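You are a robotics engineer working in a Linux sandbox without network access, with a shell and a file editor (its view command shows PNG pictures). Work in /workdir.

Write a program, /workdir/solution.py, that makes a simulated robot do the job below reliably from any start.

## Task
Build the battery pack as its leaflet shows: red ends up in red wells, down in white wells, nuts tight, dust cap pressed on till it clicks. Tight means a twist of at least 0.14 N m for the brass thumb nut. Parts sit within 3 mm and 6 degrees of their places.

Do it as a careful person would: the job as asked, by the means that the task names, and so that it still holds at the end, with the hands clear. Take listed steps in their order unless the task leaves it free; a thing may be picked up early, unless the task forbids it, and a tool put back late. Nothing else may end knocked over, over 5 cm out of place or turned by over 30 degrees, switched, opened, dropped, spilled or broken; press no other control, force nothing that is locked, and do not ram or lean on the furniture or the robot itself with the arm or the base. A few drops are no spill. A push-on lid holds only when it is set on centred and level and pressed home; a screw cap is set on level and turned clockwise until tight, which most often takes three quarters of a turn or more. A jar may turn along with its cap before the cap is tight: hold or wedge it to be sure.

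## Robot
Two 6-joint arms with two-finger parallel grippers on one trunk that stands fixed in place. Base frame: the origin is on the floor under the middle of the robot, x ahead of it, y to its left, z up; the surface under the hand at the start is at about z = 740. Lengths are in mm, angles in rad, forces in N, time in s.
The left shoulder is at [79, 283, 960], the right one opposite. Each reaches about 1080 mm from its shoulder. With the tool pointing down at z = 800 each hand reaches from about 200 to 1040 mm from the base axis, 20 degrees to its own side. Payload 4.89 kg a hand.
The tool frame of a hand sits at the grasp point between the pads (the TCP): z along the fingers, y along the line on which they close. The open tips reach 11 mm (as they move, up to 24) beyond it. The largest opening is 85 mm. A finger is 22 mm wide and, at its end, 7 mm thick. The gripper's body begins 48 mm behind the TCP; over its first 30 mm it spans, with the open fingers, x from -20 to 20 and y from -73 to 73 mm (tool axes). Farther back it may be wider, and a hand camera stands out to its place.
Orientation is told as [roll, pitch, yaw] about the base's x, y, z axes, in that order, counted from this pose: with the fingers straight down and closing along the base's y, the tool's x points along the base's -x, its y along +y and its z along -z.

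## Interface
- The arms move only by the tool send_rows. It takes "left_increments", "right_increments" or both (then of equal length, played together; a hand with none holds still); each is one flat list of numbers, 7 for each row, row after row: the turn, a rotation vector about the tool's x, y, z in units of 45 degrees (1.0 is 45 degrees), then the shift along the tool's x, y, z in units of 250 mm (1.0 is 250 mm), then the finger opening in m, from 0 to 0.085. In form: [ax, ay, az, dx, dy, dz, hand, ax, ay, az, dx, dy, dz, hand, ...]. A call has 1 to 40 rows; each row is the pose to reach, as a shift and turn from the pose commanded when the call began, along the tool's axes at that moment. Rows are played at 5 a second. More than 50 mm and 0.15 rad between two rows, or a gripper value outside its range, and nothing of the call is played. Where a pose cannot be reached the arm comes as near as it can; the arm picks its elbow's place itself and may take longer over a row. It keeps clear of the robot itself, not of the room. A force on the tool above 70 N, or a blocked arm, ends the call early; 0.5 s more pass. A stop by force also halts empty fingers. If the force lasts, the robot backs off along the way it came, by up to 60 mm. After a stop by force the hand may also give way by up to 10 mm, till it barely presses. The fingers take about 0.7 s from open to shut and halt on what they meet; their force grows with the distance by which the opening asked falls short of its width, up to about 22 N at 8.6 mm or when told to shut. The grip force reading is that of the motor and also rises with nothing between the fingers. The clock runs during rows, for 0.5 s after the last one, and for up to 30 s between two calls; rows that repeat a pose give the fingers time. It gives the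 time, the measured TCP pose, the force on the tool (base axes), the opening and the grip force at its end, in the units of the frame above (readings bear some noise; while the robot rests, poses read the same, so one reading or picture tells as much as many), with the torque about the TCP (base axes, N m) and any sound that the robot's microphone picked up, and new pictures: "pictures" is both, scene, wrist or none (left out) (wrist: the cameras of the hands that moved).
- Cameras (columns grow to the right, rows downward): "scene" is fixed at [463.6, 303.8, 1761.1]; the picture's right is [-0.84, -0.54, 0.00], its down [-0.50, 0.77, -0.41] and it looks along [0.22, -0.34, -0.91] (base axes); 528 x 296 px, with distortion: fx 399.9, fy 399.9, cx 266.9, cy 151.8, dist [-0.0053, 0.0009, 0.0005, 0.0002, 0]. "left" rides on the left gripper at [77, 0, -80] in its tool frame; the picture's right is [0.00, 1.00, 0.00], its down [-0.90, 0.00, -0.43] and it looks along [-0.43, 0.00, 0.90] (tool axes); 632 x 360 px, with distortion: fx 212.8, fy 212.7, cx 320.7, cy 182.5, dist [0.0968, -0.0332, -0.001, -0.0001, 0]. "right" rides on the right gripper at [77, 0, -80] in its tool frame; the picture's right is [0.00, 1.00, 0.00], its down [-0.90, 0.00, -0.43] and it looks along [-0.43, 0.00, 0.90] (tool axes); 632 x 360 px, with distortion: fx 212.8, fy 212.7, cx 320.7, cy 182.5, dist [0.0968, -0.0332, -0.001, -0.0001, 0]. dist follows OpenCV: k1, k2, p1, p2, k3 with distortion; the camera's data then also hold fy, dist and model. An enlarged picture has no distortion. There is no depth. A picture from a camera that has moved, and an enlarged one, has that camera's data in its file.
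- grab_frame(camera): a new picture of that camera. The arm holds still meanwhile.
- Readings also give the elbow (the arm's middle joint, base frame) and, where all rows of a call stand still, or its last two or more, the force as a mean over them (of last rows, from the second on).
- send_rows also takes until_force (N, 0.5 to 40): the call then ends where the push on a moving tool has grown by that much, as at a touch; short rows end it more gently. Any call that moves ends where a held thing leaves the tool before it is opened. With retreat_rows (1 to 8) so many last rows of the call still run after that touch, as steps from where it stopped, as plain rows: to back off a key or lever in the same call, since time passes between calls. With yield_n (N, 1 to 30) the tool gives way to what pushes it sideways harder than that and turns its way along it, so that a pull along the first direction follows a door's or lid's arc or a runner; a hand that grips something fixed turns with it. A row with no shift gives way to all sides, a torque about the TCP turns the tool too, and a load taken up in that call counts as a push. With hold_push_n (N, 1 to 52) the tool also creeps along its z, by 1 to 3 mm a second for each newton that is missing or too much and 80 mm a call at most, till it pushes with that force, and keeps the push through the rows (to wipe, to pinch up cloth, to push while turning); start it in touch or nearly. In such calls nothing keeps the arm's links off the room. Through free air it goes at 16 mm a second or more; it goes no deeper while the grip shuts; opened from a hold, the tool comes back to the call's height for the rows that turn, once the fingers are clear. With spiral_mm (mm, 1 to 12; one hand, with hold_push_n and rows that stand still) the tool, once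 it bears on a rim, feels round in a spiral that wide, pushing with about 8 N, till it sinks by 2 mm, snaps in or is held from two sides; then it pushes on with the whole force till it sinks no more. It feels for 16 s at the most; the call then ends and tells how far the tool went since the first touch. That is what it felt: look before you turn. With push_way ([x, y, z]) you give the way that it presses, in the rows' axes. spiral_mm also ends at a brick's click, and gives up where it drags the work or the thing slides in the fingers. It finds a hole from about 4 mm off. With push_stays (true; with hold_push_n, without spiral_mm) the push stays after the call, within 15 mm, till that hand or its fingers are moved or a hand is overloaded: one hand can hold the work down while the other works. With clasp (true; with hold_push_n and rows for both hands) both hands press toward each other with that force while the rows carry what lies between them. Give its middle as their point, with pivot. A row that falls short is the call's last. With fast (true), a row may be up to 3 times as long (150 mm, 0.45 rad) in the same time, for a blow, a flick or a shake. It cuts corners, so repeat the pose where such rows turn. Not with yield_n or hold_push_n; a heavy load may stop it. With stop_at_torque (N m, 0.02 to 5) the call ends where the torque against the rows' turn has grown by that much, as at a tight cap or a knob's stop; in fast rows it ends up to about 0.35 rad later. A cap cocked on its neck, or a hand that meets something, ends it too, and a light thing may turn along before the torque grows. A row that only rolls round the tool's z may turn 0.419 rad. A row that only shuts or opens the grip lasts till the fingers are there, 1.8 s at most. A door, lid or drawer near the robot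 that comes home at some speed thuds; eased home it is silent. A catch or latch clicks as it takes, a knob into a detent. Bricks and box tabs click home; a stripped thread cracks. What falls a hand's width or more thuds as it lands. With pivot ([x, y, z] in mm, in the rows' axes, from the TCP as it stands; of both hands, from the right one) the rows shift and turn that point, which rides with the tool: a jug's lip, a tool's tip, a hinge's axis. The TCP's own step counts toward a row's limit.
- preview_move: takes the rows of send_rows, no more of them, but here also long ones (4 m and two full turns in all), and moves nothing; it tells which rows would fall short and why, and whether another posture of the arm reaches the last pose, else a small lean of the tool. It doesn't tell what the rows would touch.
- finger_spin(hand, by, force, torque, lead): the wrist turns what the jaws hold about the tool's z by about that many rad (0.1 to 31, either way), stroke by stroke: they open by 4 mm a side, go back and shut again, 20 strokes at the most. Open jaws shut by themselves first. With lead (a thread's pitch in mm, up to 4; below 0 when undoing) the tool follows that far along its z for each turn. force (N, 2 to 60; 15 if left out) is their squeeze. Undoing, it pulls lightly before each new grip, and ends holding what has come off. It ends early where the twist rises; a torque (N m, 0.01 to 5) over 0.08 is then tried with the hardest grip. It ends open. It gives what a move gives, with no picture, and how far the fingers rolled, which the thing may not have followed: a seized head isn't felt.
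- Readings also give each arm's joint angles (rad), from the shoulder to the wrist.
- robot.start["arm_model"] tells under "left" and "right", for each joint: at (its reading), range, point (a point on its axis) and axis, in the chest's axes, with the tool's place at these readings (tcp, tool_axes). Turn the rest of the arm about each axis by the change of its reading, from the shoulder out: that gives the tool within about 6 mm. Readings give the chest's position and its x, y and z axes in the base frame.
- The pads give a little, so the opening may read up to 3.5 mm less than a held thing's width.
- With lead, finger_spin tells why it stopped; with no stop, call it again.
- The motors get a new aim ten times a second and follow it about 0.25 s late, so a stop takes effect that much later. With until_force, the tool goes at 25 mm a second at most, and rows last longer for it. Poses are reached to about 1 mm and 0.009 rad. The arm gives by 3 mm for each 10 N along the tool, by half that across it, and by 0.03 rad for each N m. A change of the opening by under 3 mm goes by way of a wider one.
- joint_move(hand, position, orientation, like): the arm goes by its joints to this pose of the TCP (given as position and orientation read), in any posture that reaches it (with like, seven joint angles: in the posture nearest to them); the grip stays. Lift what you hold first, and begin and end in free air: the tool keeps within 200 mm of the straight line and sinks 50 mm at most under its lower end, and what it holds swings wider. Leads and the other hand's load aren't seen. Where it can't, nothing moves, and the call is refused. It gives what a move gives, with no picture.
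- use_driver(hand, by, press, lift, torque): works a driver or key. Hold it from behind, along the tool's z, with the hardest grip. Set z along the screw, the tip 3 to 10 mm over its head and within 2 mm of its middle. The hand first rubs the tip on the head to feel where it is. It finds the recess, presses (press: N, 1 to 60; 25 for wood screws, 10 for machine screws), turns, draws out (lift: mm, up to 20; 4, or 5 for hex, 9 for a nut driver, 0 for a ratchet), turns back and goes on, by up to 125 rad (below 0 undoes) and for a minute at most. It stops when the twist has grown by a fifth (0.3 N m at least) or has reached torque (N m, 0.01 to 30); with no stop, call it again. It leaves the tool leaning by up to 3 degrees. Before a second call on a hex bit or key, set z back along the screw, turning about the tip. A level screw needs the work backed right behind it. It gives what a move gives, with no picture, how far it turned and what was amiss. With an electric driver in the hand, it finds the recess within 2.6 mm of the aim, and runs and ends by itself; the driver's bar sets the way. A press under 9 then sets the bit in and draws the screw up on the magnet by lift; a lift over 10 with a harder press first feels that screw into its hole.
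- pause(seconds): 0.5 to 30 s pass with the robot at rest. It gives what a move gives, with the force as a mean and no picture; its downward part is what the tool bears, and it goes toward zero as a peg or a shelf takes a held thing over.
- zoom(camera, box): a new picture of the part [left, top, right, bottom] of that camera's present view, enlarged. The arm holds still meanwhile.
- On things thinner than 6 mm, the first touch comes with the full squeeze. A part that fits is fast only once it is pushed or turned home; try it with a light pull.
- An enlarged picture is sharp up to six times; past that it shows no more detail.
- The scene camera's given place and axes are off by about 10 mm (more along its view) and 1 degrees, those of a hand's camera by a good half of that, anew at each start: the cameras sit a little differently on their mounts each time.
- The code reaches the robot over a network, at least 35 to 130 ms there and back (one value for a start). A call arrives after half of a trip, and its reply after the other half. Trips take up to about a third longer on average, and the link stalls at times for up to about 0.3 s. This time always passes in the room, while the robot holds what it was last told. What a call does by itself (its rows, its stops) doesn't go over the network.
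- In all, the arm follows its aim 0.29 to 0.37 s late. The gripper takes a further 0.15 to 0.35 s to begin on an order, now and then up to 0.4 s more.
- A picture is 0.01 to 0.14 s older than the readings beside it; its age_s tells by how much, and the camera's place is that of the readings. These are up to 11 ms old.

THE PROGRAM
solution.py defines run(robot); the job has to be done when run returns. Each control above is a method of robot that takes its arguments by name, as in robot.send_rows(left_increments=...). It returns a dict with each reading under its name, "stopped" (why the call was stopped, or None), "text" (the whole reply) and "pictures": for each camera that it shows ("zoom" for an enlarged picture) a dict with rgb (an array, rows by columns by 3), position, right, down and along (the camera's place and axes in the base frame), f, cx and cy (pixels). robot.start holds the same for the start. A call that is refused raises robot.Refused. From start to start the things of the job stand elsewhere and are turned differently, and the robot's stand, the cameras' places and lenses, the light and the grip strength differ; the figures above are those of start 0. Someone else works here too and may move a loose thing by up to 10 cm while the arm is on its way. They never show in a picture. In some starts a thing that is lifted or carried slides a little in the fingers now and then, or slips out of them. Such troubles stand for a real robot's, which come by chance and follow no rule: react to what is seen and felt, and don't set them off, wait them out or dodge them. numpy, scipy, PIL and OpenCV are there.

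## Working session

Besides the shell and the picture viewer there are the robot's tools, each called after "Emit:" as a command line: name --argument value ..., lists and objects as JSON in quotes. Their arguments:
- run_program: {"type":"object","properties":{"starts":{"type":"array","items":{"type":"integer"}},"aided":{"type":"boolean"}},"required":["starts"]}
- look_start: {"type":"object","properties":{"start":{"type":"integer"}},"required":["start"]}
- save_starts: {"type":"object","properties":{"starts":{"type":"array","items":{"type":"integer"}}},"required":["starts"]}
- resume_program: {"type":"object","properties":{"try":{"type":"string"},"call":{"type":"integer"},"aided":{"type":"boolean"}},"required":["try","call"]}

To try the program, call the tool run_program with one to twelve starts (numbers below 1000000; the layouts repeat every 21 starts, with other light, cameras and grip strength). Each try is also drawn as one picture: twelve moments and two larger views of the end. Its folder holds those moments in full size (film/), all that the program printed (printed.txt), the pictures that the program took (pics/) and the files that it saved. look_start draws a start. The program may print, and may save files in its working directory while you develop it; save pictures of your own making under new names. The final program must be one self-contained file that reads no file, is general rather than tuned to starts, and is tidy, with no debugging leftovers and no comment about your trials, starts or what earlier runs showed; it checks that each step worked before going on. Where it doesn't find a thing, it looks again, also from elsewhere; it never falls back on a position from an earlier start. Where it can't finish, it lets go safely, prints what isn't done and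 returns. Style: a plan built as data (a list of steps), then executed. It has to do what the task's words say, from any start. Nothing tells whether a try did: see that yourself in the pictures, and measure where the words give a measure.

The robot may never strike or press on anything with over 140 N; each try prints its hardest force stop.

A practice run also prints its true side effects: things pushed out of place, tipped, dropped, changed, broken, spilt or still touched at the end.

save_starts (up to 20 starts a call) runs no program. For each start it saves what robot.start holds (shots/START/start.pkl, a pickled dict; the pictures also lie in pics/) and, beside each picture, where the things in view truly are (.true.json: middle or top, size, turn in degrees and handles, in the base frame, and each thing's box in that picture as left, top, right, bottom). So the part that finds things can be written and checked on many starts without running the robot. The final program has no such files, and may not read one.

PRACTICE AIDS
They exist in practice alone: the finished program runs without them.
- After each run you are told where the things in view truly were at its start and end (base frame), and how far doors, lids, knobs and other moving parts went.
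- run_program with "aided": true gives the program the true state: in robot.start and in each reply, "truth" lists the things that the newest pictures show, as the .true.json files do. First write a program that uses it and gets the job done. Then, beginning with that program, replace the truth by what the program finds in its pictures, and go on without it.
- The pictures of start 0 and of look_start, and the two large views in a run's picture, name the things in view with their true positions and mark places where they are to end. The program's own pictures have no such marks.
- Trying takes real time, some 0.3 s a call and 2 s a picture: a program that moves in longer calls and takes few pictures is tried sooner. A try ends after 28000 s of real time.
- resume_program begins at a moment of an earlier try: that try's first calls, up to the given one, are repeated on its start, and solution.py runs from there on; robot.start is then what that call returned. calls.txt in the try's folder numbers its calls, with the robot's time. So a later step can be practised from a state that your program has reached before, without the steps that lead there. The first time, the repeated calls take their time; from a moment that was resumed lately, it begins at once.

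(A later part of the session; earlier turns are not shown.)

```bash
cd /workdir && cat src/d_bench.py
```

```text
# ---------------------------------------------------------------- what stands where

CELLS = (CELL_RED_UP, CELL_RED_DOWN)
KIT = [((GRID,), 1), ((CONTACTS,), 1), ((LID,), 1), ((BOARD,), 1), (CELLS, 6),
       ((CAP,), 1), ((NUT,), 2), ((SLEEVE,), 2)]
SURVEY_POSES = [(560, 320, 0), (690, 220, 0), (800, 320, 0.2), (800, 110, 0.2), (560, 110, 0)]
SURVEY_BOX = (96, 0, 536, 250)
CALIBRATION_POSES = [(0, 15, 250), (-1.55, 15, 165), (0, -55, 165), (1.55, 15, 165)]


@dataclass(eq=False)
class Part:
    shape: Shape
    pose: np.ndarray
    likely: bool = True     # among the best matches, as many as the kit has


def corners(shape, frame, margin):
    """Points that enclose a shape with a margin."""
    points = [[p.x + sx * (p.hx + margin), p.y + sy * (p.hy + margin), z] for p in shape.solids
              for sx in (1, -1) for sy in (1, -1) for z in (p.z0, p.z1)]
    return carry(frame, points)


def clearance(hand, tool, opening, points):
    """How near the hand, coming in along its fingers, and its arm get to these points."""
    links = hand.posture(tool)
    if links is None:
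        return -np.inf
    local = carry(inverse(tool), points)
    local = local[np.linalg.norm(local[:, :2], axis=1) < 140]
    camera = np.maximum(CAMERA_BODY.distance(local), local[:, 2] - CAMERA_BODY.z1)
    high = points[points[:, 2] > TABLE + 90]
    arm = np.linalg.norm(high[:, None] - links, axis=2) - 65
    return min(values.min(initial=40) for values in (gripper(opening).distance(local), camera, arm))


class Bench:
    """The table as the hand cameras have shown it."""

    def __init__(self, robot):
        link = Link(robot)
        self.hands = [Hand(link, 'left'), Hand(link, 'right')]
        self.case = None
        self.fitted = []                    # (shape, pose in the case's frame)
        self.loose = []
        self.regrasps = 0
        self.mistaken = []                  # matches that a close look has refuted
        self.ground = np.zeros((0, 3))      # points on top of all that is not a part
        self.mat = None                     # its two far corners

    @property
    def pack(self):
        return [(CASE, self.case)] + [(shape, self.case @ seat) for shape, seat in self.fitted]

    def other(self, hand):
        return self.hands[hand is self.hands[0]]

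    def things(self, but=None):
        """The (shape, pose) pairs of all parts on the table."""
        return self.pack + [(p.shape, p.pose) for p in self.loose if p is not but and p.likely]

    def obstacles(self, but=None):
        ground = self.ground[but.shape.beside(but.pose, self.ground) > 5] if but else self.ground
        return np.vstack([ground] + [carry(frame, shape.skin) for shape, frame in self.things(but)])

    # ---- getting about

    def safe_height(self, hand):
        """The height of the TCP at which the hand and its load clear the studs."""
        hang = carry(hand.grip, (0, 0, 0))[2] if hand.held else 0
        return TABLE + STUD_TOP + 14 + max(hang, 30)

    def lifted(self, hand, tool):
        return hand.within_reach(shift(z=max(0, self.safe_height(hand) - tool[2, 3])) @ tool)

    def travel(self, hand, goal, opening=None, alone=True):
        """Goes up, across and down, round the leaflets, with the other arm out of the way."""
        if alone:
            self.park(self.other(hand))
        start, end = self.lifted(hand, hand.aim), self.lifted(hand, goal)
        tall = self.ground[self.ground[:, 2] > TABLE + STUD_TOP]

        def room(way):
            return min(clearance(hand, tool @ shift(z=30), Hand.OPEN, tall)
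                       for a, b in zip(way, way[1:]) for tool in hand.line(a, b, np.arange(1, 8) / 8))

        middle = hand.line(start, end, [0.5])[0]
        ways = [[start, end]] + [[start, shift(-back, 0, 30) @ middle, end] for back in (70, 160)]
        way = ways[0] if room(ways[0]) > 12 else max(ways, key=room)
        for tool in [*way, goal]:
            if not np.allclose(tool, hand.aim, atol=0.02) and (tool is not start or
                                                              tool[2, 3] > hand.aim[2, 3] + 3):
                hand.move(tool, opening=None if tool is start else opening)

    def park(self, hand):
        if np.linalg.norm((hand.aim - hand.rest)[:3, 3]) > 10:
            self.travel(hand, hand.rest, alone=False)

    # ---- surveying

    def survey(self):
        """Looks over the whole table and notes the case, the loose parts and all else."""
        views = []
        for hand in self.hands:
            for x, y, lean in SURVEY_POSES:
                self.travel(hand, tool_pose((x, y * hand.side, 1060), 0, lean), Hand.OPEN)
                views.append(hand.view(SURVEY_BOX))
            if self.case is None:
                hand.camera.learn_tint(views[-len(SURVEY_POSES):])
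        if self.case is None:
            self.find_case(views)
        wide = Chart(views, (730, 0), np.array([430, 700]), 4.0)
        heights, leaflets = wide.relief()
        mat = wide.places[wide.mat()]
        self.mat = mat.min(0), mat.max(0)
        chart = Chart(views, np.mean(self.mat, axis=0), np.ptp(mat, axis=0) / 2 + 40)
        self.find_parts(chart, ~chart.taken_from(wide, leaflets))
        sparse = (np.indices(wide.shape) % 3 == 0).all(0)
        standing = (heights > 0) & (sparse | chart.covers(wide.places) & ~leaflets)
        self.ground = np.c_[wide.places[standing], TABLE + heights[standing]]
        for thing in self.things():
            self.clear_ground(*thing)

    def clear_ground(self, shape, frame):
        self.ground = self.ground[shape.beside(frame, self.ground) > 7]

    def find_case(self, views):
        """Finds the case, and calibrates each camera on it."""
        wide = Chart(views, (730, 0), np.array([430, 700]), 4.0)
        guess = wide.find(CASE, 1, wide.mat() & ~wide.relief()[1])[0][1]
        for hand in reversed(self.hands):
            looks = []
            for yaw, back, height in CALIBRATION_POSES:
                spot_above = pose(guess[:3, 3], (0, 0, yaw)) @ tool_pose((-back, 0, height))
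                self.travel(hand, hand.within_reach(spot_above))
                looks.append(hand.look(corners(CASE, guess, 25)))
            guesses = [Chart([view], guess[:2, 3], 110).find(CASE, 1)[0][1] for view in looks]
            guess = calibrate(looks, [nearest_turn(g, guess, np.pi) for g in guesses])
        self.case = guess

    def find_parts(self, chart, allowed):
        """Notes the best matches for the parts that are still to be fitted as the loose parts."""
        self.loose = []
        allowed = allowed & (CASE.beside(self.case, chart.places) > 6)
        for shapes, count in KIT:
            count -= sum(fitted in shapes for fitted, _ in self.fitted)
            matches = [(score * 0.7 ** sum(p.shape in shapes and apart(p.pose, frame) < 10
                                           for p in self.mistaken), Part(shape, frame))
                       for shape in shapes if count for score, frame in chart.find(shape, 8, allowed)]
            found = []
            for score, part in sorted(matches, key=lambda match: -match[0]):
                if score > 0.1 and all(apart(part.pose, other.pose) > 15 for other in found):
                    part.likely = len(found) < count
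                    found.append(part)
                    if part.likely:
                        allowed = allowed & (part.shape.beside(part.pose, chart.places) > 6)
            self.loose += found[:count + 3]

    # ---- measuring from close by

    def measure_case(self, hand, extra=()):
        """Brings the pose of the case up to date; extra parts may sit in it beside the fitted ones."""
        def others(case):
            return [(shape, case @ seat) for shape, seat in [*self.fitted, *extra]] + hand.load

        view = hand.look(corners(CASE, self.case, 8))
        fit = refine([view], CASE, self.case, ON_TABLE, others(self.case))
        for span in (6, 30, 110):
            if fit.support > 0.6:
                break
            if span > 6:
                view = hand.look(corners(CASE, self.case, span))
            guess = Chart([view], self.case[:2, 3], span + 70).find(CASE, 1)[0][1]
            guess = nearest_turn(guess, self.case, np.pi) if span > 6 else self.case
            spans = {0: (6, 1.5), 1: (6, 1.5), 5: (0.15, 0.03)}
            guess = search(view, CASE, guess, spans, others(guess))
            fit = refine([view], CASE, guess, ON_TABLE, others(guess), reach=2.0)
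        note('case', fit, self.case)
        if fit.support < 0.5:
            raise Trouble('the case is not where it was')
        self.case = fit.pose
        return view

    def measure_part(self, hand, part):
        """Measures a loose part from above: the view and a pose for each height it may stand at."""
        others = self.things(but=part)
        view = hand.look(corners(part.shape, part.pose, 22))
        chart = Chart([view], part.pose[:2, 3], part.shape.radius + 30, 1.0)
        score, match = chart.find(part.shape, 1, near=(part.pose, 20))[0]
        if part.shape in CELLS:
            red = view.share('red', spot(7, 70).outline(70, 1.0)[0], match)
            part.shape = CELL_RED_UP if red > 0.5 else CELL_RED_DOWN
        shape = part.shape
        spans = {0: (6, 1), 1: (6, 1), 5: (0.2 if shape.period else 0, 0.025)}
        fits = []
        for z in (0, HOLDER_FLOOR) if shape.height > 50 else (0,):
            guesses = [search(view, shape, shift(z=TABLE + z - guess[2, 3]) @ guess, spans, others)
                       for guess in (match, part.pose)]
            fits.append(best_of(refine([view], shape, guess, ON_TABLE, others) for guess in guesses))
        fit = best_of(fits)
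        note(f'part {score:.2f} {[round(float(f.support), 2) for f in fits]}', fit, part.pose, shape, view)
        if fit.support < (0.5 if score > 0.12 else 0.72):
            return view, []
        poses = [nearest_turn(f.pose, part.pose, shape.period) for f in fits]
        part.pose = nearest_turn(fit.pose, part.pose, shape.period)
        return view, poses

    def look_round_for(self, hand, part):
        """Searches the surroundings for a part that is not where it was seen."""
        self.loose.remove(part)
        self.mistaken.append(part)
        view = hand.look(corners(part.shape, part.pose, 120))
        chart = Chart([view], part.pose[:2, 3], 130)
        allowed = np.all([shape.beside(frame, chart.places) > 6 for shape, frame in self.things()], 0)
        score, frame = chart.find(part.shape, 1, allowed)[0]
        if part.likely and score > 0.3 and apart(frame, part.pose) > 10:
            self.loose.insert(0, Part(part.shape, frame))

    def grip_holds(self, hand):
        """Whether the held part still sits in the fingers as it was gripped."""
        view = hand.look(corners(hand.held, hand.tool @ hand.grip, 6))
        expected = view.tool @ hand.grip
        fit = refine([view], hand.held, expected, (2, 2, FIXED, FIXED, FIXED, FIXED), self.pack,
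                     feet=True, axes=view.tool)
        note('grip', fit, expected, hand.held, view)
        return fit.support > 0.45 and np.linalg.norm((fit.pose - expected)[:3, 3]) < 1.5

    def sits_at(self, hand, shape, seat):
        """Whether the hand's camera shows a part at this seat of the case."""
        self.measure_case(hand, [(shape, seat)])
        expected = self.case @ seat
        view = hand.look(corners(shape, expected, 8))
        axes = shape.middle(expected)
        axes = axes @ spin(np.arctan2(*(view.frame - axes)[1::-1, 3]))
        guesses = [expected, search(view, shape, expected, {0: (1, 1), 1: (1, 1), 2: (16, 1)}, self.pack)]
        fit = best_of(refine([view], shape, shift(z=guess[2, 3] - expected[2, 3]) @ expected,
                             (FIXED, 1, 5, FIXED, FIXED, 0.02), self.pack, axes=axes) for guess in guesses)
        note('seated', fit, expected, shape, view)
        return fit.support > 0.45 and abs(fit.pose[2, 3] - expected[2, 3]) < 4
```

```bash
cd /workdir && cat src/e_skills.py src/f_plan.py
```

```text
# ---------------------------------------------------------------- taking parts up

@dataclass(frozen=True)
class Hold:
    """A way to grip a part."""
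    width: float
    tips: float             # height of the finger tips over the part's foot
    turn: float = 0.0       # from the part's y to the line on which the fingers close
    aside: float = 0.0      # from the part's middle, across that line

    def tool(self, lean):
        tips = (self.aside, 0, self.tips + 11 * abs(np.sin(lean)))
        return spin(self.turn) @ tool_pose(tips, 0, lean) @ shift(z=-tip_reach(self.width))

    @property
    def opening(self):
        return min(self.width + 13, Hand.OPEN)


def plate_holds(length, width):
    return [Hold(width, 1.3), Hold(length, 1.3, np.pi / 2, -24)]


HOLDS = {CELL_RED_UP: [Hold(21, 51)], CELL_RED_DOWN: [Hold(21, 51)],
         BOARD: [Hold(7, 58.5), Hold(52, 50, np.pi / 2)], SLEEVE: [Hold(13, 12)],
         GRID: plate_holds(80, 65), CONTACTS: plate_holds(76, 58), LID: plate_holds(76, 58),
         NUT: [Hold(22, 3)], CAP: [Hold(16, 5), Hold(23, 5, np.pi / 2)]}
HOVER = 105
CARRY = STUD_TOP + 14
THREAD_LENGTH, PITCH, TWIST = 4.5, 0.8, 0.2


@dataclass
class Grasp:
    cost: float
    hand: Hand
    part: Part
    hold: Hold
    turn: float
    lean: float

    @property
    def tool(self):
        return self.part.pose @ spin(self.turn) @ self.hold.tool(self.lean)


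def seat_for(bench, hand, grip, step):
    """The best of a step's seats that the hand can serve with this grip, or None."""
    best, best_cost = None, np.inf
    for turn in step.turns:
        seat = step.seat @ spin(turn)
        tool = bench.case @ seat @ inverse(grip)
        above = shift(z=STUD_TOP + 14 - seat[2, 3]) @ tool
        crosswise = step.crosswise and abs((inverse(bench.case) @ tool)[0, 1]) > 0.5
        if tilt(tool @ DOWN) < 0.12 and hand.reaches(tool, above) and not crosswise:
            cost = abs(wrap(yaw_of(tool) - hand.bearing(tool)))
            if cost < best_cost:
                best, best_cost = seat, cost
    return best


def choose_grasp(bench, parts, step):
    """The grasp with most room that, if possible, needs no second grasp."""
    grasps = []
    for part in parts:
        points = bench.obstacles(but=part)
        turns = np.arange(0, 2 * np.pi, part.shape.period or np.pi / 12)
        for lean in (0, 0.15, -0.15, 0.3, -0.3, 0.45, -0.45, 0.6, -0.6):
            if grasps and min(g.cost for g in grasps) < 20 + 20 * abs(lean) - 20 * (lean == 0):
                break
            for hand, hold, turn in itertools.product(bench.hands, HOLDS[part.shape], turns):
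                grasp = Grasp(0, hand, part, hold, turn, lean)
                tool = grasp.tool
                if not hand.reaches(tool, shift(z=20) @ tool):
                    continue
                room = clearance(hand, tool, hold.opening, points)
                direct = not hold.aside and (part.shape is not step.shape or seat_for(
                    bench, hand, inverse(hold.tool(lean)), step) is not None)
                grasp.cost = (8 * max(0, 5 - room) + 0.3 * max(0, 20 - room) + 20 * abs(lean)
                              + (0 if direct and not lean else 20)
                              + abs(wrap(yaw_of(tool) - hand.bearing(tool)))
                              + 3 * (hand.side * tool[1, 3] < -50)
                              + 2 * HOLDS[part.shape].index(hold))
                grasps.append(grasp)
    if not grasps:
        raise Trouble(f'no hand reaches the {step.shape.name}')
    return min(grasps, key=lambda grasp: grasp.cost)


def squared(grip):
    """A measured grip as the closing pads leave it: centred, and turned only about their line."""
    pitch = np.arctan2(grip[0, 2], grip[2, 2])
    upright = pose(turn=(0, -pitch, 0)) @ grip
    turn = np.round(heading(upright) / (np.pi / 2)) * np.pi / 2
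    return pose(grip[:3, 3] * (1, 0, 1), (0, pitch, 0)) @ spin(turn)


def take(bench, grasp):
    """Picks a part up; returns False if it has to be sought or planned for anew."""
    hand, part, hold = grasp.hand, grasp.part, grasp.hold
    shape, planned = part.shape, part.pose
    bench.travel(hand, hand.within_reach(grasp.tool @ shift(z=-HOVER)), Hand.OPEN)
    first, poses = bench.measure_part(hand, part)
    if not poses:
        bench.look_round_for(hand, part)
        return False
    if part.shape is not shape or apart(planned, part.pose) > 8 or not hand.reaches(grasp.tool):
        return False
    bite = shape.height - hold.tips
    hand.move(hand.within_reach(grasp.tool @ shift(z=-bite - 45)), opening=hold.opening)
    hand.move(grasp.tool @ shift(z=-bite - 12))
    second = hand.look(corners(shape, part.pose, 8))
    fit = best_of(refine([first, second], shape, guess, ON_TABLE, bench.things(but=part), reach=2.0)
                  for guess in poses)
    near = refine([second], shape, fit.pose, ON_TABLE, bench.things(but=part))
    note(f'near {fit.support:.2f} {(near.pose - fit.pose)[:2, 3]}', near, part.pose, shape, second)
    if near.support < 0.45:
        return False
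    part.pose = nearest_turn(fit.pose, part.pose, shape.period)
    hand.move(grasp.tool @ shift(z=-bite - 5))
    if hand.feel(grasp.tool, 4, 3) and (inverse(hand.aim) @ grasp.tool)[2, 3] > 2.5:
        hand.move(hand.aim @ shift(z=-bite - 10))
        raise Trouble(f'the fingers met something beside the {shape.name}')
    grip = squared(inverse(hand.tool) @ part.pose @ spin(grasp.turn))
    hand.set_fingers(0)
    note(f'gap {hand.gap:.1f}', grip[:3, 3], (inverse(hand.tool) @ part.pose)[:3, 3])
    if not hold.width - 4.5 < hand.gap < hold.width + 2:
        hand.set_fingers(hold.opening)
        hand.move(hand.aim @ shift(z=-bite - 10))
        raise Trouble(f'the fingers did not close on the {shape.name}')
    hand.held, hand.grip = shape, grip
    bench.loose.remove(part)
    bench.clear_ground(shape, part.pose)
    hand.move(shift(z=20) @ hand.aim, pace=0.3)
    return True


def release(hand, widen):
    hand.held = None
    hand.set_fingers(hand.gap + widen)


def set_aside(bench, hand):
    """Stands the held part on a free spot of the mat that is in easy reach."""
    shape, points = hand.held, bench.obstacles()
    points = points[points[:, 2] > TABLE + 5]
    low, high = bench.mat
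    options = []
    for x, y in itertools.product(np.arange(low[0] + 70, 780, 25), np.arange(low[1] + 70, high[1] - 70, 25)):
        room = np.linalg.norm(points[:, :2] - (x, y), axis=1).min() - shape.radius
        options.append((-min(room, 60) + 0.03 * np.hypot(x - 600, y), x, y))
    for _, x, y in sorted(options)[:40]:
        places = [pose((x, y, TABLE), (0, 0, yaw)) for yaw in np.arange(12) * np.pi / 6]
        tools = [(place @ inverse(hand.grip), place) for place in places]
        tools = [(tool, place) for tool, place in tools if clearance(hand, tool, 85, points) > 8
                 and hand.reaches(shift(z=130) @ tool)]
        if tools:
            break
    else:
        raise Trouble(f'there is no free spot for the {shape.name}')
    place = min(tools, key=lambda t: abs(wrap(yaw_of(t[0]) - hand.bearing(t[0]))))[1]
    bench.travel(hand, shift(z=25) @ place @ inverse(hand.grip))
    hand.feel(shift(z=-4) @ place @ inverse(hand.grip), 2.5, 1.5)
    release(hand, 11)
    bench.loose.insert(0, Part(shape, place))
    hand.move(hand.aim @ shift(z=-45), pace=0.5)


MEETING = pose((540, 0, 1050), (0, 0, np.radians(30)))


def turn_over(bench, giver):
    """Passes a cell to the other hand, which grips its other end."""
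    taker, hold = bench.other(giver), HOLDS[giver.held][0]
    nominal = inverse(hold.tool(0))
    flip = shift(z=giver.held.height) @ pose(turn=(np.pi, 0, 0))
    cell = MEETING @ pose(turn=(-giver.side * np.pi / 2, 0, 0)) @ shift(z=-giver.held.height / 2)
    bench.travel(giver, pose(cell[:3, 2] * 100) @ cell @ inverse(giver.grip))
    bench.travel(taker, cell @ flip @ inverse(nominal) @ shift(z=-50), hold.opening + 6, alone=False)
    giver.move(cell @ inverse(giver.grip))
    bench.grip_holds(giver)
    goal = nearest_turn(giver.tool @ giver.grip, cell, 0) @ flip @ inverse(nominal)
    taker.move(goal @ shift(z=-30))
    if taker.feel(goal, 4, 3):
        taker.move(goal @ shift(z=-50))
        raise Trouble('the hands did not meet')
    grip = inverse(taker.tool) @ giver.tool @ giver.grip @ flip
    taker.set_fingers(0)
    note(f'gap {taker.gap:.1f}', taker.read('contact_force'))
    if abs(taker.gap - giver.gap) > 3:
        taker.set_fingers(hold.opening)
        taker.move(goal @ shift(z=-50))
        raise Trouble('the cell was not taken over')
    taker.held = CELL_RED_DOWN if giver.held is CELL_RED_UP else CELL_RED_UP
    taker.grip = squared(nearest_turn(grip, nominal, 0))
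    release(giver, 15)
    giver.move(giver.aim @ shift(z=-110))
    bench.park(giver)
    return taker


def fetch(bench, step):
    """Ends with the step's part in a hand that can serve its seat."""
    surveys = 0
    for _ in range(14):
        hand = next((hand for hand in bench.hands if hand.held), None)
        if hand is None:
            kind = [p for p in bench.loose if p.shape.name == step.shape.name]
            ranks = [[p for p in kind if p.likely and p.shape is step.shape],
                     [p for p in kind if p.likely], kind[:1]]
            if kind:
                take(bench, choose_grasp(bench, next(filter(None, ranks)), step))
            elif surveys < 2:
                surveys += 1
                bench.survey()
        elif hand.held is not step.shape:
            turn_over(bench, hand)
        elif seat_for(bench, hand, hand.grip, step) is None:
            set_aside(bench, hand)
        else:
            return hand, seat_for(bench, hand, hand.grip, step)
    raise Trouble(f'no {step.shape.name} could be taken up')


# ---------------------------------------------------------------- fitting parts

def search_offsets(spacing):
    """Small shifts to try one after another, the nearest first."""
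    offsets = [np.zeros(2)] * 2
    for radius, count in ((spacing, 5), (2 * spacing, 9)):
        angles = np.arange(count) * 4 * np.pi / count
        offsets += list(radius * np.c_[np.cos(angles), np.sin(angles)])
    return offsets


def lower_in(bench, hand, step, seat):
    """Brings the held part over its seat and lowers it, by touch, till it is in."""
    def tool_at(z, offset=(0, 0)):
        return bench.case @ shift(*offset, z - seat[2, 3]) @ seat @ inverse(hand.grip)

    def foot():
        return (inverse(bench.case) @ hand.tool @ hand.grip)[:3, 3]

    bench.travel(hand, tool_at(CARRY))
    if not bench.grip_holds(hand) and not bench.regrasps:
        raise Trouble(f'the {step.shape.name} has slid in the fingers')
    bench.measure_case(hand)
    hand.move(tool_at(CARRY - 2))
    if hand.feel(tool_at(step.mouth + 4), 4, 4):
        raise Trouble(f'the {step.shape.name} met something above its place')
    offsets = search_offsets(0.7)
    offset, level = offsets.pop(0), step.mouth
    for _ in range(24):
        hand.move(tool_at(level + 2, offset))
        before = foot()
        touched = hand.feel(tool_at(step.depth, offset), 3, 1.5)
        level = foot()[2]
        note(f'peck {offset.round(1)} from {(before - seat[:3, 3]).round(2)} to {(foot() - seat[:3, 3]).round(2)}', touched,
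             hand.read('contact_force'), hand.read('ft_torque'))
        if not touched or level < step.home:
            return
        if level < step.mouth - 2:
            rub = (hand.push() @ bench.case[:3, :3])[:2]
            offset = (foot() - seat[:3, 3])[:2] + 0.5 * rub / max(1, np.linalg.norm(rub))
            note('rub', rub)
        elif offsets and level < step.mouth + 4:
            offset = offsets.pop(0)
        else:
            break
    raise Trouble(f'the {step.shape.name} does not go in')


def let_go_and_check(bench, hand, step, seat):
    """Lets go of a part, looks at it from above and notes it as fitted."""
    if hand.held:
        release(hand, 5)
    hand.move(shift(z=25) @ hand.aim, pace=0.4)
    hand.move(bench.lifted(hand, hand.aim))
    hand.set_fingers(Hand.OPEN)
    if not bench.sits_at(hand, step.shape, seat):
        note('NOT SEATED')
    bench.fitted.append((step.shape, seat))


def insert(bench, step):
    hand, seat = fetch(bench, step)
    lower_in(bench, hand, step, seat)
    let_go_and_check(bench, hand, step, seat)


def screw_on(bench, step):
    hand, seat = fetch(bench, step)
    lower_in(bench, hand, step, seat)
    release(hand, 8)
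    place = (bench.case @ seat)[:3, 3] + (0, 0, THREAD_LENGTH)
    hand.move(pose(place, (0, 0, yaw_of(hand.aim))) @ HOLDS[NUT][0].tool(0))
    for _ in range(5):
        reply = hand.link.do('finger_spin', hand=hand.name, by=31, force=15, torque=TWIST, lead=PITCH)
        hand.aim, hand.opening = hand.tool, hand.gap
        note('spin', reply.get('fingers rolled'), reply['stopped'], reply['text'][-200:].splitlines()[-3:], hand.tool[:3, 3])
        if reply['stopped']:
            break
    probe(bench, hand)
    let_go_and_check(bench, hand, step, seat)


def press_on(bench, step):
    hand, seat = fetch(bench, step)
    lower_in(bench, hand, step, seat)
    hand.feel(shift(z=-15) @ hand.aim, 25, 1)
    note('pressed', (inverse(bench.case @ seat) @ hand.tool @ hand.grip)[:3, 3], hand.read('contact_force'))
    let_go_and_check(bench, hand, step, seat)


# ---------------------------------------------------------------- the plan

@dataclass(frozen=True)
class Step:
    text: str
    skill: object
    shape: Shape
    seat: np.ndarray            # the part's final pose in the case's frame
    mouth: float                # height of its foot where it begins to engage
    home: float                 # a touch below this height means that it is in
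    depth: float                # it is not lowered beyond this height
    turns: tuple = (0, np.pi)   # turns about its upright axis that leave the seat the same
    crosswise: bool = True      # the fingers have room only when they close across the case


def red_wells(bench):
    """For each well, whether it is red rather than white."""
    hand = min(bench.hands, key=lambda hand: np.linalg.norm(hand.base - bench.case[:3, 3]))
    bench.travel(hand, hand.within_reach(tool_pose(bench.case[:3, 3] + (50, 0, 165))))
    view = bench.measure_case(hand)
    rings = [spot(11.4, DECK, '', x, y).outline(DECK, 1.0)[0] for x, y in WELLS]
    shares = [view.share('red', ring, bench.case) for ring in rings]
    note('wells', np.round(shares, 2))
    return [share > 0.3 for share in shares]


def make_plan(reds):
    plan = [Step(f'cell {number}', insert, CELL_RED_UP if red else CELL_RED_DOWN,
                 shift(x, y, WELL_FLOOR), DECK, DECK - 4, DECK - 6.5)
            for number, ((x, y), red) in enumerate(zip(WELLS, reds), 1)]
    plan.append(Step('monitor board', insert, BOARD, shift(z=SLOT_FLOOR), DECK, DECK - 1.3, DECK - 4))
    plan += [Step(f'sleeve {number}', insert, SLEEVE, shift(x, 0, DECK), STUD_TOP, 45, DECK + 8)
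             for number, x in enumerate(STUDS, 1)]
    plan += [Step('cell grid', insert, GRID, shift(z=52), STUD_TOP, 55, 48),
             Step('contact board', insert, CONTACTS, shift(z=75), STUD_TOP, 79, 70),
             Step('lid', insert, LID, shift(z=83), STUD_TOP, 87, 78)]
    plan += [Step(f'thumb nut {number}', screw_on, NUT, shift(x, 0, 91), STUD_TOP, 100, 94,
                  tuple(np.arange(8) * np.pi / 4), False) for number, x in enumerate(STUDS, 1)]
    plan.append(Step('dust cap', press_on, CAP, shift(z=91), 100, 98.5, 88, crosswise=False))
    return plan


def carry_out(bench, step):
    bench.regrasps, trouble = 0, None
    for attempt in range(5):
        try:
            if isinstance(trouble, Dropped):
                bench.survey()
            for hand in bench.hands:
                if hand.held:
                    hand.feel(bench.lifted(hand, hand.aim), 10, 4)
                    set_aside(bench, hand)
                    bench.regrasps += 1
            step.skill(bench, step)
            return True
        except Trouble as error:
            trouble = error
            print(f'{step.text}: {trouble}')
    return False


def prepare(robot):
    bench = Bench(robot)
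    bench.survey()
    return bench, make_plan(red_wells(bench))


def run(robot):
    bench, plan = prepare(robot)
    for step in plan:
        if not carry_out(bench, step):
            return
    for hand in bench.hands:
        bench.park(hand)
```

```bash
cd /workdir && cat dev/hook.py dev/lib.py dev/probe.py dev/t2.py dev/t3.py mk.py mont.py
```

```text
# ---- development hook
import pickle, time as _time, traceback
np.set_printoptions(precision=2, suppress=True, linewidth=200)
_S = dict(n=0, link=None, log=[], t0=_time.time(), bench=None)
_F = open('log.txt', 'w')
def note(text, *rest):
    t = _S['link'].reading['time_s'] if _S['link'] else 0
    if rest and isinstance(rest[0], Fit):
        fit, before = rest[:2]
        d = inverse(before) @ fit.pose
        line = f'{text} sup {fit.support:.2f}/{fit.count} at {fit.pose[:3, 3]} d {d[:3, 3]} {np.degrees(turn_of(d))}'
        shape = rest[2] if len(rest) > 2 else CASE
        view = rest[3] if len(rest) > 3 else _S['view']
        _S['n'] += 1
        im = view.rgb.copy()
        pts = [view.project(m[1], fit.pose) for m in fit.matches if m[0] is view]
        pts = pts[0] if pts else expected_edges(view, shape, fit.pose, (), False)[1]
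        for u, v in pts:
            cv2.circle(im, (int(round(u * 16)), int(round(v * 16))), 12, (255, 0, 255) if shape.name != 'cell' else (0, 255, 255), -1, cv2.LINE_AA, 4)
        cv2.putText(im, f"{_S['n']} {text} {fit.support:.2f}", (5, 18), 0, 0.6, (0, 0, 0), 2)
        cv2.imwrite(f"o{_S['n']:03d}.jpg", im[..., ::-1])
        line = f"#{_S['n']} v{view.index} " + line
    else:
        line = ' '.join(str(x) for x in (text, *rest))
    _F.write(f"{t:6.1f} c{_S.get('calls', 0)} {line}\n"); _F.flush()
_do = Link.do
def _do2(self, control, **a):
    _S['link'] = self
    r = _do(self, control, **a)
    _S['calls'] = _S.get('calls', 0) + 1
    if r.get('stopped') and 'until_force' not in a: note('STOP', r['stopped'])
    for k in r:
        if 'sound' in k or 'hear' in k: note('SOUND', k, r[k])
    return r
Link.do = _do2
_view = Hand.view
def _view2(self, box):
    picture = self.link.do('zoom', camera=self.name, box=[int(v) for v in box])['pictures']['zoom']
    v = View(picture, self.camera, self.tool, round(self.gap))
    v.index = len(_S['log'])
    pic = {k: x for k, x in picture.items() if k != 'rgb'}
    _S['log'].append(dict(pic=pic, call=_S['calls'], side=self.name, tool=self.tool, gap=self.gap, error=self.camera.error, mat=self.camera.mat,
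                          held=_name(self.held), grip=self.grip, truth=self.link.reading.get('truth')))
    _S['view'] = v
    return v
Hand.view = _view2
_cal = calibrate
def calibrate(views, guesses):
    case = _cal(views, guesses); c = views[0].camera
    note('calib', c.error[:3, 3], turn_of(c.error) * 1000, case[:2, 3], round(np.degrees(heading(case)), 2))
    return case
_take = take
def take(bench, g):
    note(f'grasp {g.hand.name} {g.part.shape.name} at {g.part.pose[:2, 3]} cost {g.cost:.1f} yaw {yaw_of(g.tool):.2f} lean {g.lean} w {g.hold.width}')
    return _take(bench, g)
_survey = Bench.survey
def _survey2(self):
    _S['bench'] = self
    _survey(self)
    note('survey', [(p.shape.name[:7], *p.pose[:2, 3].astype(int).tolist()) for p in self.loose if p.likely])
Bench.survey = _survey2
def _name(shape): return shape and [k for k, x in globals().items() if x is shape][0]
_carry_out = carry_out
def carry_out(bench, step):
    note('==', step.text)
    link = bench.hands[0].link
    state = dict(call=_S.get('calls', 0), text=step.text, case=bench.case, ground=bench.ground.astype(np.float32), mat=bench.mat, reds=_S['reds'],
                 fitted=[(_name(a), b) for a, b in bench.fitted], loose=[(_name(p.shape), p.pose, p.likely) for p in bench.loose],
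                 reading={k: x for k, x in link.reading.items() if k not in ('pictures', 'truth')},
                 hands=[dict(aim=h.aim, opening=h.opening, error=h.camera.error, mat=h.camera.mat, offsets=h.camera.offsets[:20]) for h in bench.hands])
    pickle.dump(state, open('state_' + step.text.replace(' ', '_') + '.pkl', 'wb'))
    if step.text == globals().get('STOP_AT'): return False
    return _carry_out(bench, step)
_make_plan = make_plan
def make_plan(reds):
    _S['reds'] = reds
    return _make_plan(reds)
_prepare = prepare
def prepare(robot):
    if 'STATE' not in globals(): return _prepare(robot)
    import base64, zlib
    st = pickle.loads(zlib.decompress(base64.b64decode(STATE)))
    class R:
        Refused = robot.Refused
        start = dict(st['reading'], pictures={n: dict(f=212.8, cx=320.7, cy=182.5, rgb=np.zeros((360, 632, 3))) for n in ('left', 'right')})
        def __getattr__(self, k): return getattr(robot, k)
    bench = Bench(R()); G = globals(); _S['calls'] = st['call']; _S['bench'] = bench
    bench.case, bench.ground, bench.mat = st['case'], st['ground'].astype(float), st['mat']
    bench.fitted = [(G[a], b) for a, b in st['fitted']]; bench.loose = [Part(G[a], b, c) for a, b, c in st['loose']]
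    for h, d in zip(bench.hands, st['hands']):
        h.aim, h.opening = d['aim'], d['opening']; h.camera.error, h.camera.mat, h.camera.offsets = d['error'], d['mat'], d['offsets']
    plan = make_plan(st['reds'])
    return bench, plan[[s.text for s in plan].index(st['text']):]
_print = print
def print(*a):
    note('PRINT', *a); _print(*a)
_run = run
def run(robot):
    try:
        _run(robot)
    except Exception:
        note(traceback.format_exc()); _print(traceback.format_exc()[-700:])
    finally:
        note('real', round(_time.time() - _S['t0']), 'cpu', round(_time.process_time()))
        pickle.dump(_S['log'], open('views.pkl', 'wb'))
import glob,pickle,json,time,sys
for f in sorted(glob.glob('/workdir/src/[a-z]_*.py')): exec(compile(open(f).read(),f,'exec'))
from PIL import Image
def overlay(view,shape,frame,others=(),feet=False,im=None,col=(255,0,255)):
    im=view.rgb.copy() if im is None else im
    for u,v in expected_edges(view,shape,frame,others,feet)[1]:
        cv2.circle(im,(int(round(u*16)),int(round(v*16))),12,col,-1,cv2.LINE_AA,4)
    return im
def sheet(ims,out,cols=3,scale=1):
    ims=[cv2.resize(i,(int(632*scale),int(357*scale)),interpolation=cv2.INTER_AREA) for i in ims]
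    while len(ims)%cols: ims.append(0*ims[0])
    Image.fromarray(np.vstack([np.hstack(ims[i:i+cols]) for i in range(0,len(ims),cols)])).save(out)
def truth(s):
    T={}
    for c in ['scene','left','right']:
        for t in json.load(open(f'/workdir/shots/{s}/pics/000_{c}.true.json'))['things']: T[(t['name'],tuple(t['centre']))]=t
    return list(T.values())
def note(*a): pass
class Run:
    def __init__(s,name):
        s.dir=glob.glob(f'/workdir/runs/{name}')[0]
        s.L=pickle.load(open(s.dir+'/views.pkl','rb'))
        s.cams={n:Camera(dict(f=212.8,cx=320.7,cy=182.5,rgb=np.zeros((360,632,3)))) for n in('left','right')}
        s.files=sorted(glob.glob(s.dir+'/pics/*_zoom.png'),key=lambda f:int(f.split('/')[-1].split('_')[0]))
        for e in s.L:
            c=s.cams[e['side']];c.error=e['error'];c.mat=e['mat'];c.offsets.append(inverse(e['tool'])@camera_pose(e['pic']))
        s.c={}
    def __getitem__(s,i):
        if i not in s.c:
            e=s.L[i];pic=dict(e['pic'],rgb=np.array(Image.open(s.files[i]).convert('RGB')))
            v=View(pic,s.cams[e['side']],e['tool'],round(e['gap']));v.e=e;s.c[i]=v
        return s.c[i]
def cm(v):
    im=np.zeros_like(v.rgb)
    for n,c in dict(pale=(180,170,150),floor=(90,110,150),mat=(90,140,100),dark=(50,50,50),white=(255,255,255),red=(255,0,0),orange=(255,128,0),yellow=(255,255,0),green=(0,200,0),blue=(0,0,255),purple=(160,0,255)).items(): im[v.colours[n]>0]=c
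    return im
def rz_map(pairs,rs,zs,near=False):
    """edge strength of circles (r,z) about the z axis of frames"""
    a=np.linspace(0,2*np.pi,90,endpoint=False);out=0
    for v,f in pairs:
        g=np.sqrt((cv2.Sobel(v.smooth,cv2.CV_32F,1,0)**2+cv2.Sobel(v.smooth,cv2.CV_32F,0,1)**2).sum(2))
        eye=(inverse(f)@v.frame)[:3,3];aa=np.arctan2(eye[1],eye[0])+(a-np.pi)/2.2 if near else a
        P=np.stack(np.broadcast_arrays(rs[None,:,None]*np.cos(aa),rs[None,:,None]*np.sin(aa),zs[:,None,None]),-1)
        px=v.project(P.reshape(-1,len(a),3),f).astype(np.float32)
        out=out+np.sqrt(cv2.remap(g,px,None,cv2.INTER_LINEAR)).mean(1).reshape(len(zs),len(rs))
    return out/len(pairs)
def peaks(M,rs,zs,n=6):
    from scipy import ndimage
    I=np.argwhere(M==ndimage.maximum_filter(M,5));I=sorted(I,key=lambda i:-M[tuple(i)])[:n]
    return [(round(float(rs[j]),2),round(float(zs[i]),2),round(float(M[i,j]),2)) for i,j in I]
def probe(bench, hand):
    hand.move(pose(hand.aim[:3, 3], (0, 0, hand.bearing(hand.aim) + 1.0)) @ DOWN)
    hand.set_fingers(0)
    out = []
    for k in range(10):
        hand.play([hand.aim @ spin(0.04)] * 2)
        t = np.mean([hand.link.do('pause', seconds=0.5)[hand.name + '_ft_torque'][2] for _ in range(3)])
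        out.append(round(float(t), 3))
        if abs(t) > 0.24: break
    note('probe', out, hand.gap, hand.read('finger_force'))
    hand.set_fingers(32)
from lib import *
def load(s):
    L=pickle.load(open(f'/workdir/runs/006_start{s}/log.pkl','rb'))
    st=pickle.load(open(f'/workdir/shots/{s}/start.pkl','rb'))
    cams={n:Camera(st['pictures'][n]) for n in('left','right')}
    V=[]
    for e in L:
        t=np.eye(4);t[:3,:3]=e['R'];t[:3,3]=e['p'];v=View(e['pic'],cams[e['side']],t,85);v.name=e['name'];V.append(v)
    for n,c in cams.items(): c.learn_tint([v for v in V if v.camera is c and v.name=='survey'])
    return cams,V
if __name__=='__main__':
  E={}
  for s in range(10):
    cams,V=load(s)
    S=[v for v in V if v.name=='survey'];T=truth(s)
    c=[t for t in T if t['name']=='pack case'][0]
    for n,cam in cams.items():
        C=[v for v in V if v.camera is cam and v.name=='case']
        G=[Chart([v],np.array(c['centre'][:2])-110,(220,220)).find(CASE,1)[0][1] for v in C]
        G=[g@spin(np.pi*round((heading(G[0])-heading(g))/np.pi)) for g in G]
        calibrate(C,G);E[s,n]=cam.error
  pickle.dump(E,open('/workdir/dev/errors.pkl','wb'))
from t2 import *
E=pickle.load(open('errors.pkl','rb'))
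names={'pack case':CASE,'orange cell grid':GRID,'blue contact board':CONTACTS,'grey pack lid':LID,'green monitor board':BOARD,'purple cell':CELL_RED_UP,'purple cell ':CELL_RED_DOWN,'red dust cap':CAP,'brass thumb nut':NUT,'white sleeve':SLEEVE}
ims=[]
for s in map(int,sys.argv[1:]):
    cams,V=load(s);T=truth(s)
    for n,c in cams.items(): c.error=E[s,n]
    S=[v for v in V if v.name=='survey']
    t0=time.time()
    wide=Chart(S,(730,0),np.array((430,700)),4.0)
    H,Lf=wide.relief();M=wide.mat()
    print(s,'relief',round(time.time()-t0,1),wide.places[M].min(0),wide.places[M].max(0),end=' ')
    im=cv2.applyColorMap(np.clip(np.sqrt(H)*15,0,255).astype(np.uint8),cv2.COLORMAP_JET)[...,::-1].copy()
    im[~M]=im[~M]*0.7
    ims.append(cv2.resize(im[::-1,::-1],None,fx=1.8,fy=1.8,interpolation=cv2.INTER_NEAREST))
    lo,hi=wide.places[M].min(0),wide.places[M].max(0)
    ch=Chart(S,(lo+hi)/2,(hi-lo)/2+40)
    idx=np.round((ch.places-wide.corner)/4).astype(int)
    allowed=~Lf[idx[...,0].clip(0,Lf.shape[0]-1),idx[...,1].clip(0,Lf.shape[1]-1)]
    for n,sh in names.items():
        tt=[t for t in T if t['name']==n.strip() and (t['tilt']>90)==n.endswith(' ')];o=[]
        F=ch.find(sh,len(tt)+1,allowed)
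        for sc,p in F:
            d=[np.linalg.norm(p[:2,3]-t['centre'][:2]) for t in tt];k=np.argmin(d)
            o.append(f"{sc:.2f}/{d[k]:.0f}"+(str(p[:2,3].astype(int)) if sh is SLEEVE and d[k]>9 else "")+(f"/{np.degrees(wrap(heading(p)-np.radians(tt[k]['yaw']),np.pi)):.0f}" if sh.period and d[k]<20 else ''))
        for sc,p in F[:-1]:
            allowed&=sh.distance(carry(inverse(p),np.dstack([ch.places,np.full(ch.shape,TABLE)])))>6
        print(sh.name[-5:],' '.join(o),end=' |')
    print(round(time.time()-t0,1))
while len(ims)%3: ims.append(0*ims[0])
Image.fromarray(np.vstack([np.hstack(ims[i:i+3]) for i in range(0,len(ims),3)])).save('../v/a.png')
"""mk.py [hook] [extra...] [resume=RUN:step_text] [stop=step_text]"""
import glob,sys,re,pickle,zlib,base64
text=''.join(open(f).read() for f in sorted(glob.glob('/workdir/src/[a-z]_*.py')))
for extra in sys.argv[1:]:
    if extra.startswith('resume='):
        run,step=extra[7:].split(':')
        raw=open(glob.glob(f'/workdir/runs/{run}/state_{step}.pkl')[0],'rb').read()
        text+=f'\nSTATE = {base64.b64encode(zlib.compress(raw))!r}\n'
        print('resume at call',pickle.loads(raw)['call'])
    elif extra.startswith('stop='): text+=f'\nSTOP_AT = {extra[5:].replace("_"," ")!r}\n'
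    else: text+=open(f'/workdir/dev/{extra}.py').read()
open('/workdir/solution.py','w').write(text)
compile(text,'solution.py','exec')
print(len(text.splitlines()),'lines')
import sys
from PIL import Image
def mont(files,out,cols=2,scale=1):
    ims=[Image.open(f).convert('RGB') for f in files]
    w=max(i.width for i in ims);h=max(i.height for i in ims)
    w=int(w*scale);h=int(h*scale)
    rows=(len(ims)+cols-1)//cols
    M=Image.new('RGB',(w*cols,h*rows))
    for k,i in enumerate(ims):
        M.paste(i.resize((int(i.width*scale),int(i.height*scale)),Image.LANCZOS),((k%cols)*w,(k//cols)*h))
    M.save(out)
if __name__=='__main__':
    mont(sys.argv[4:],sys.argv[1],int(sys.argv[2]),float(sys.argv[3]))
```

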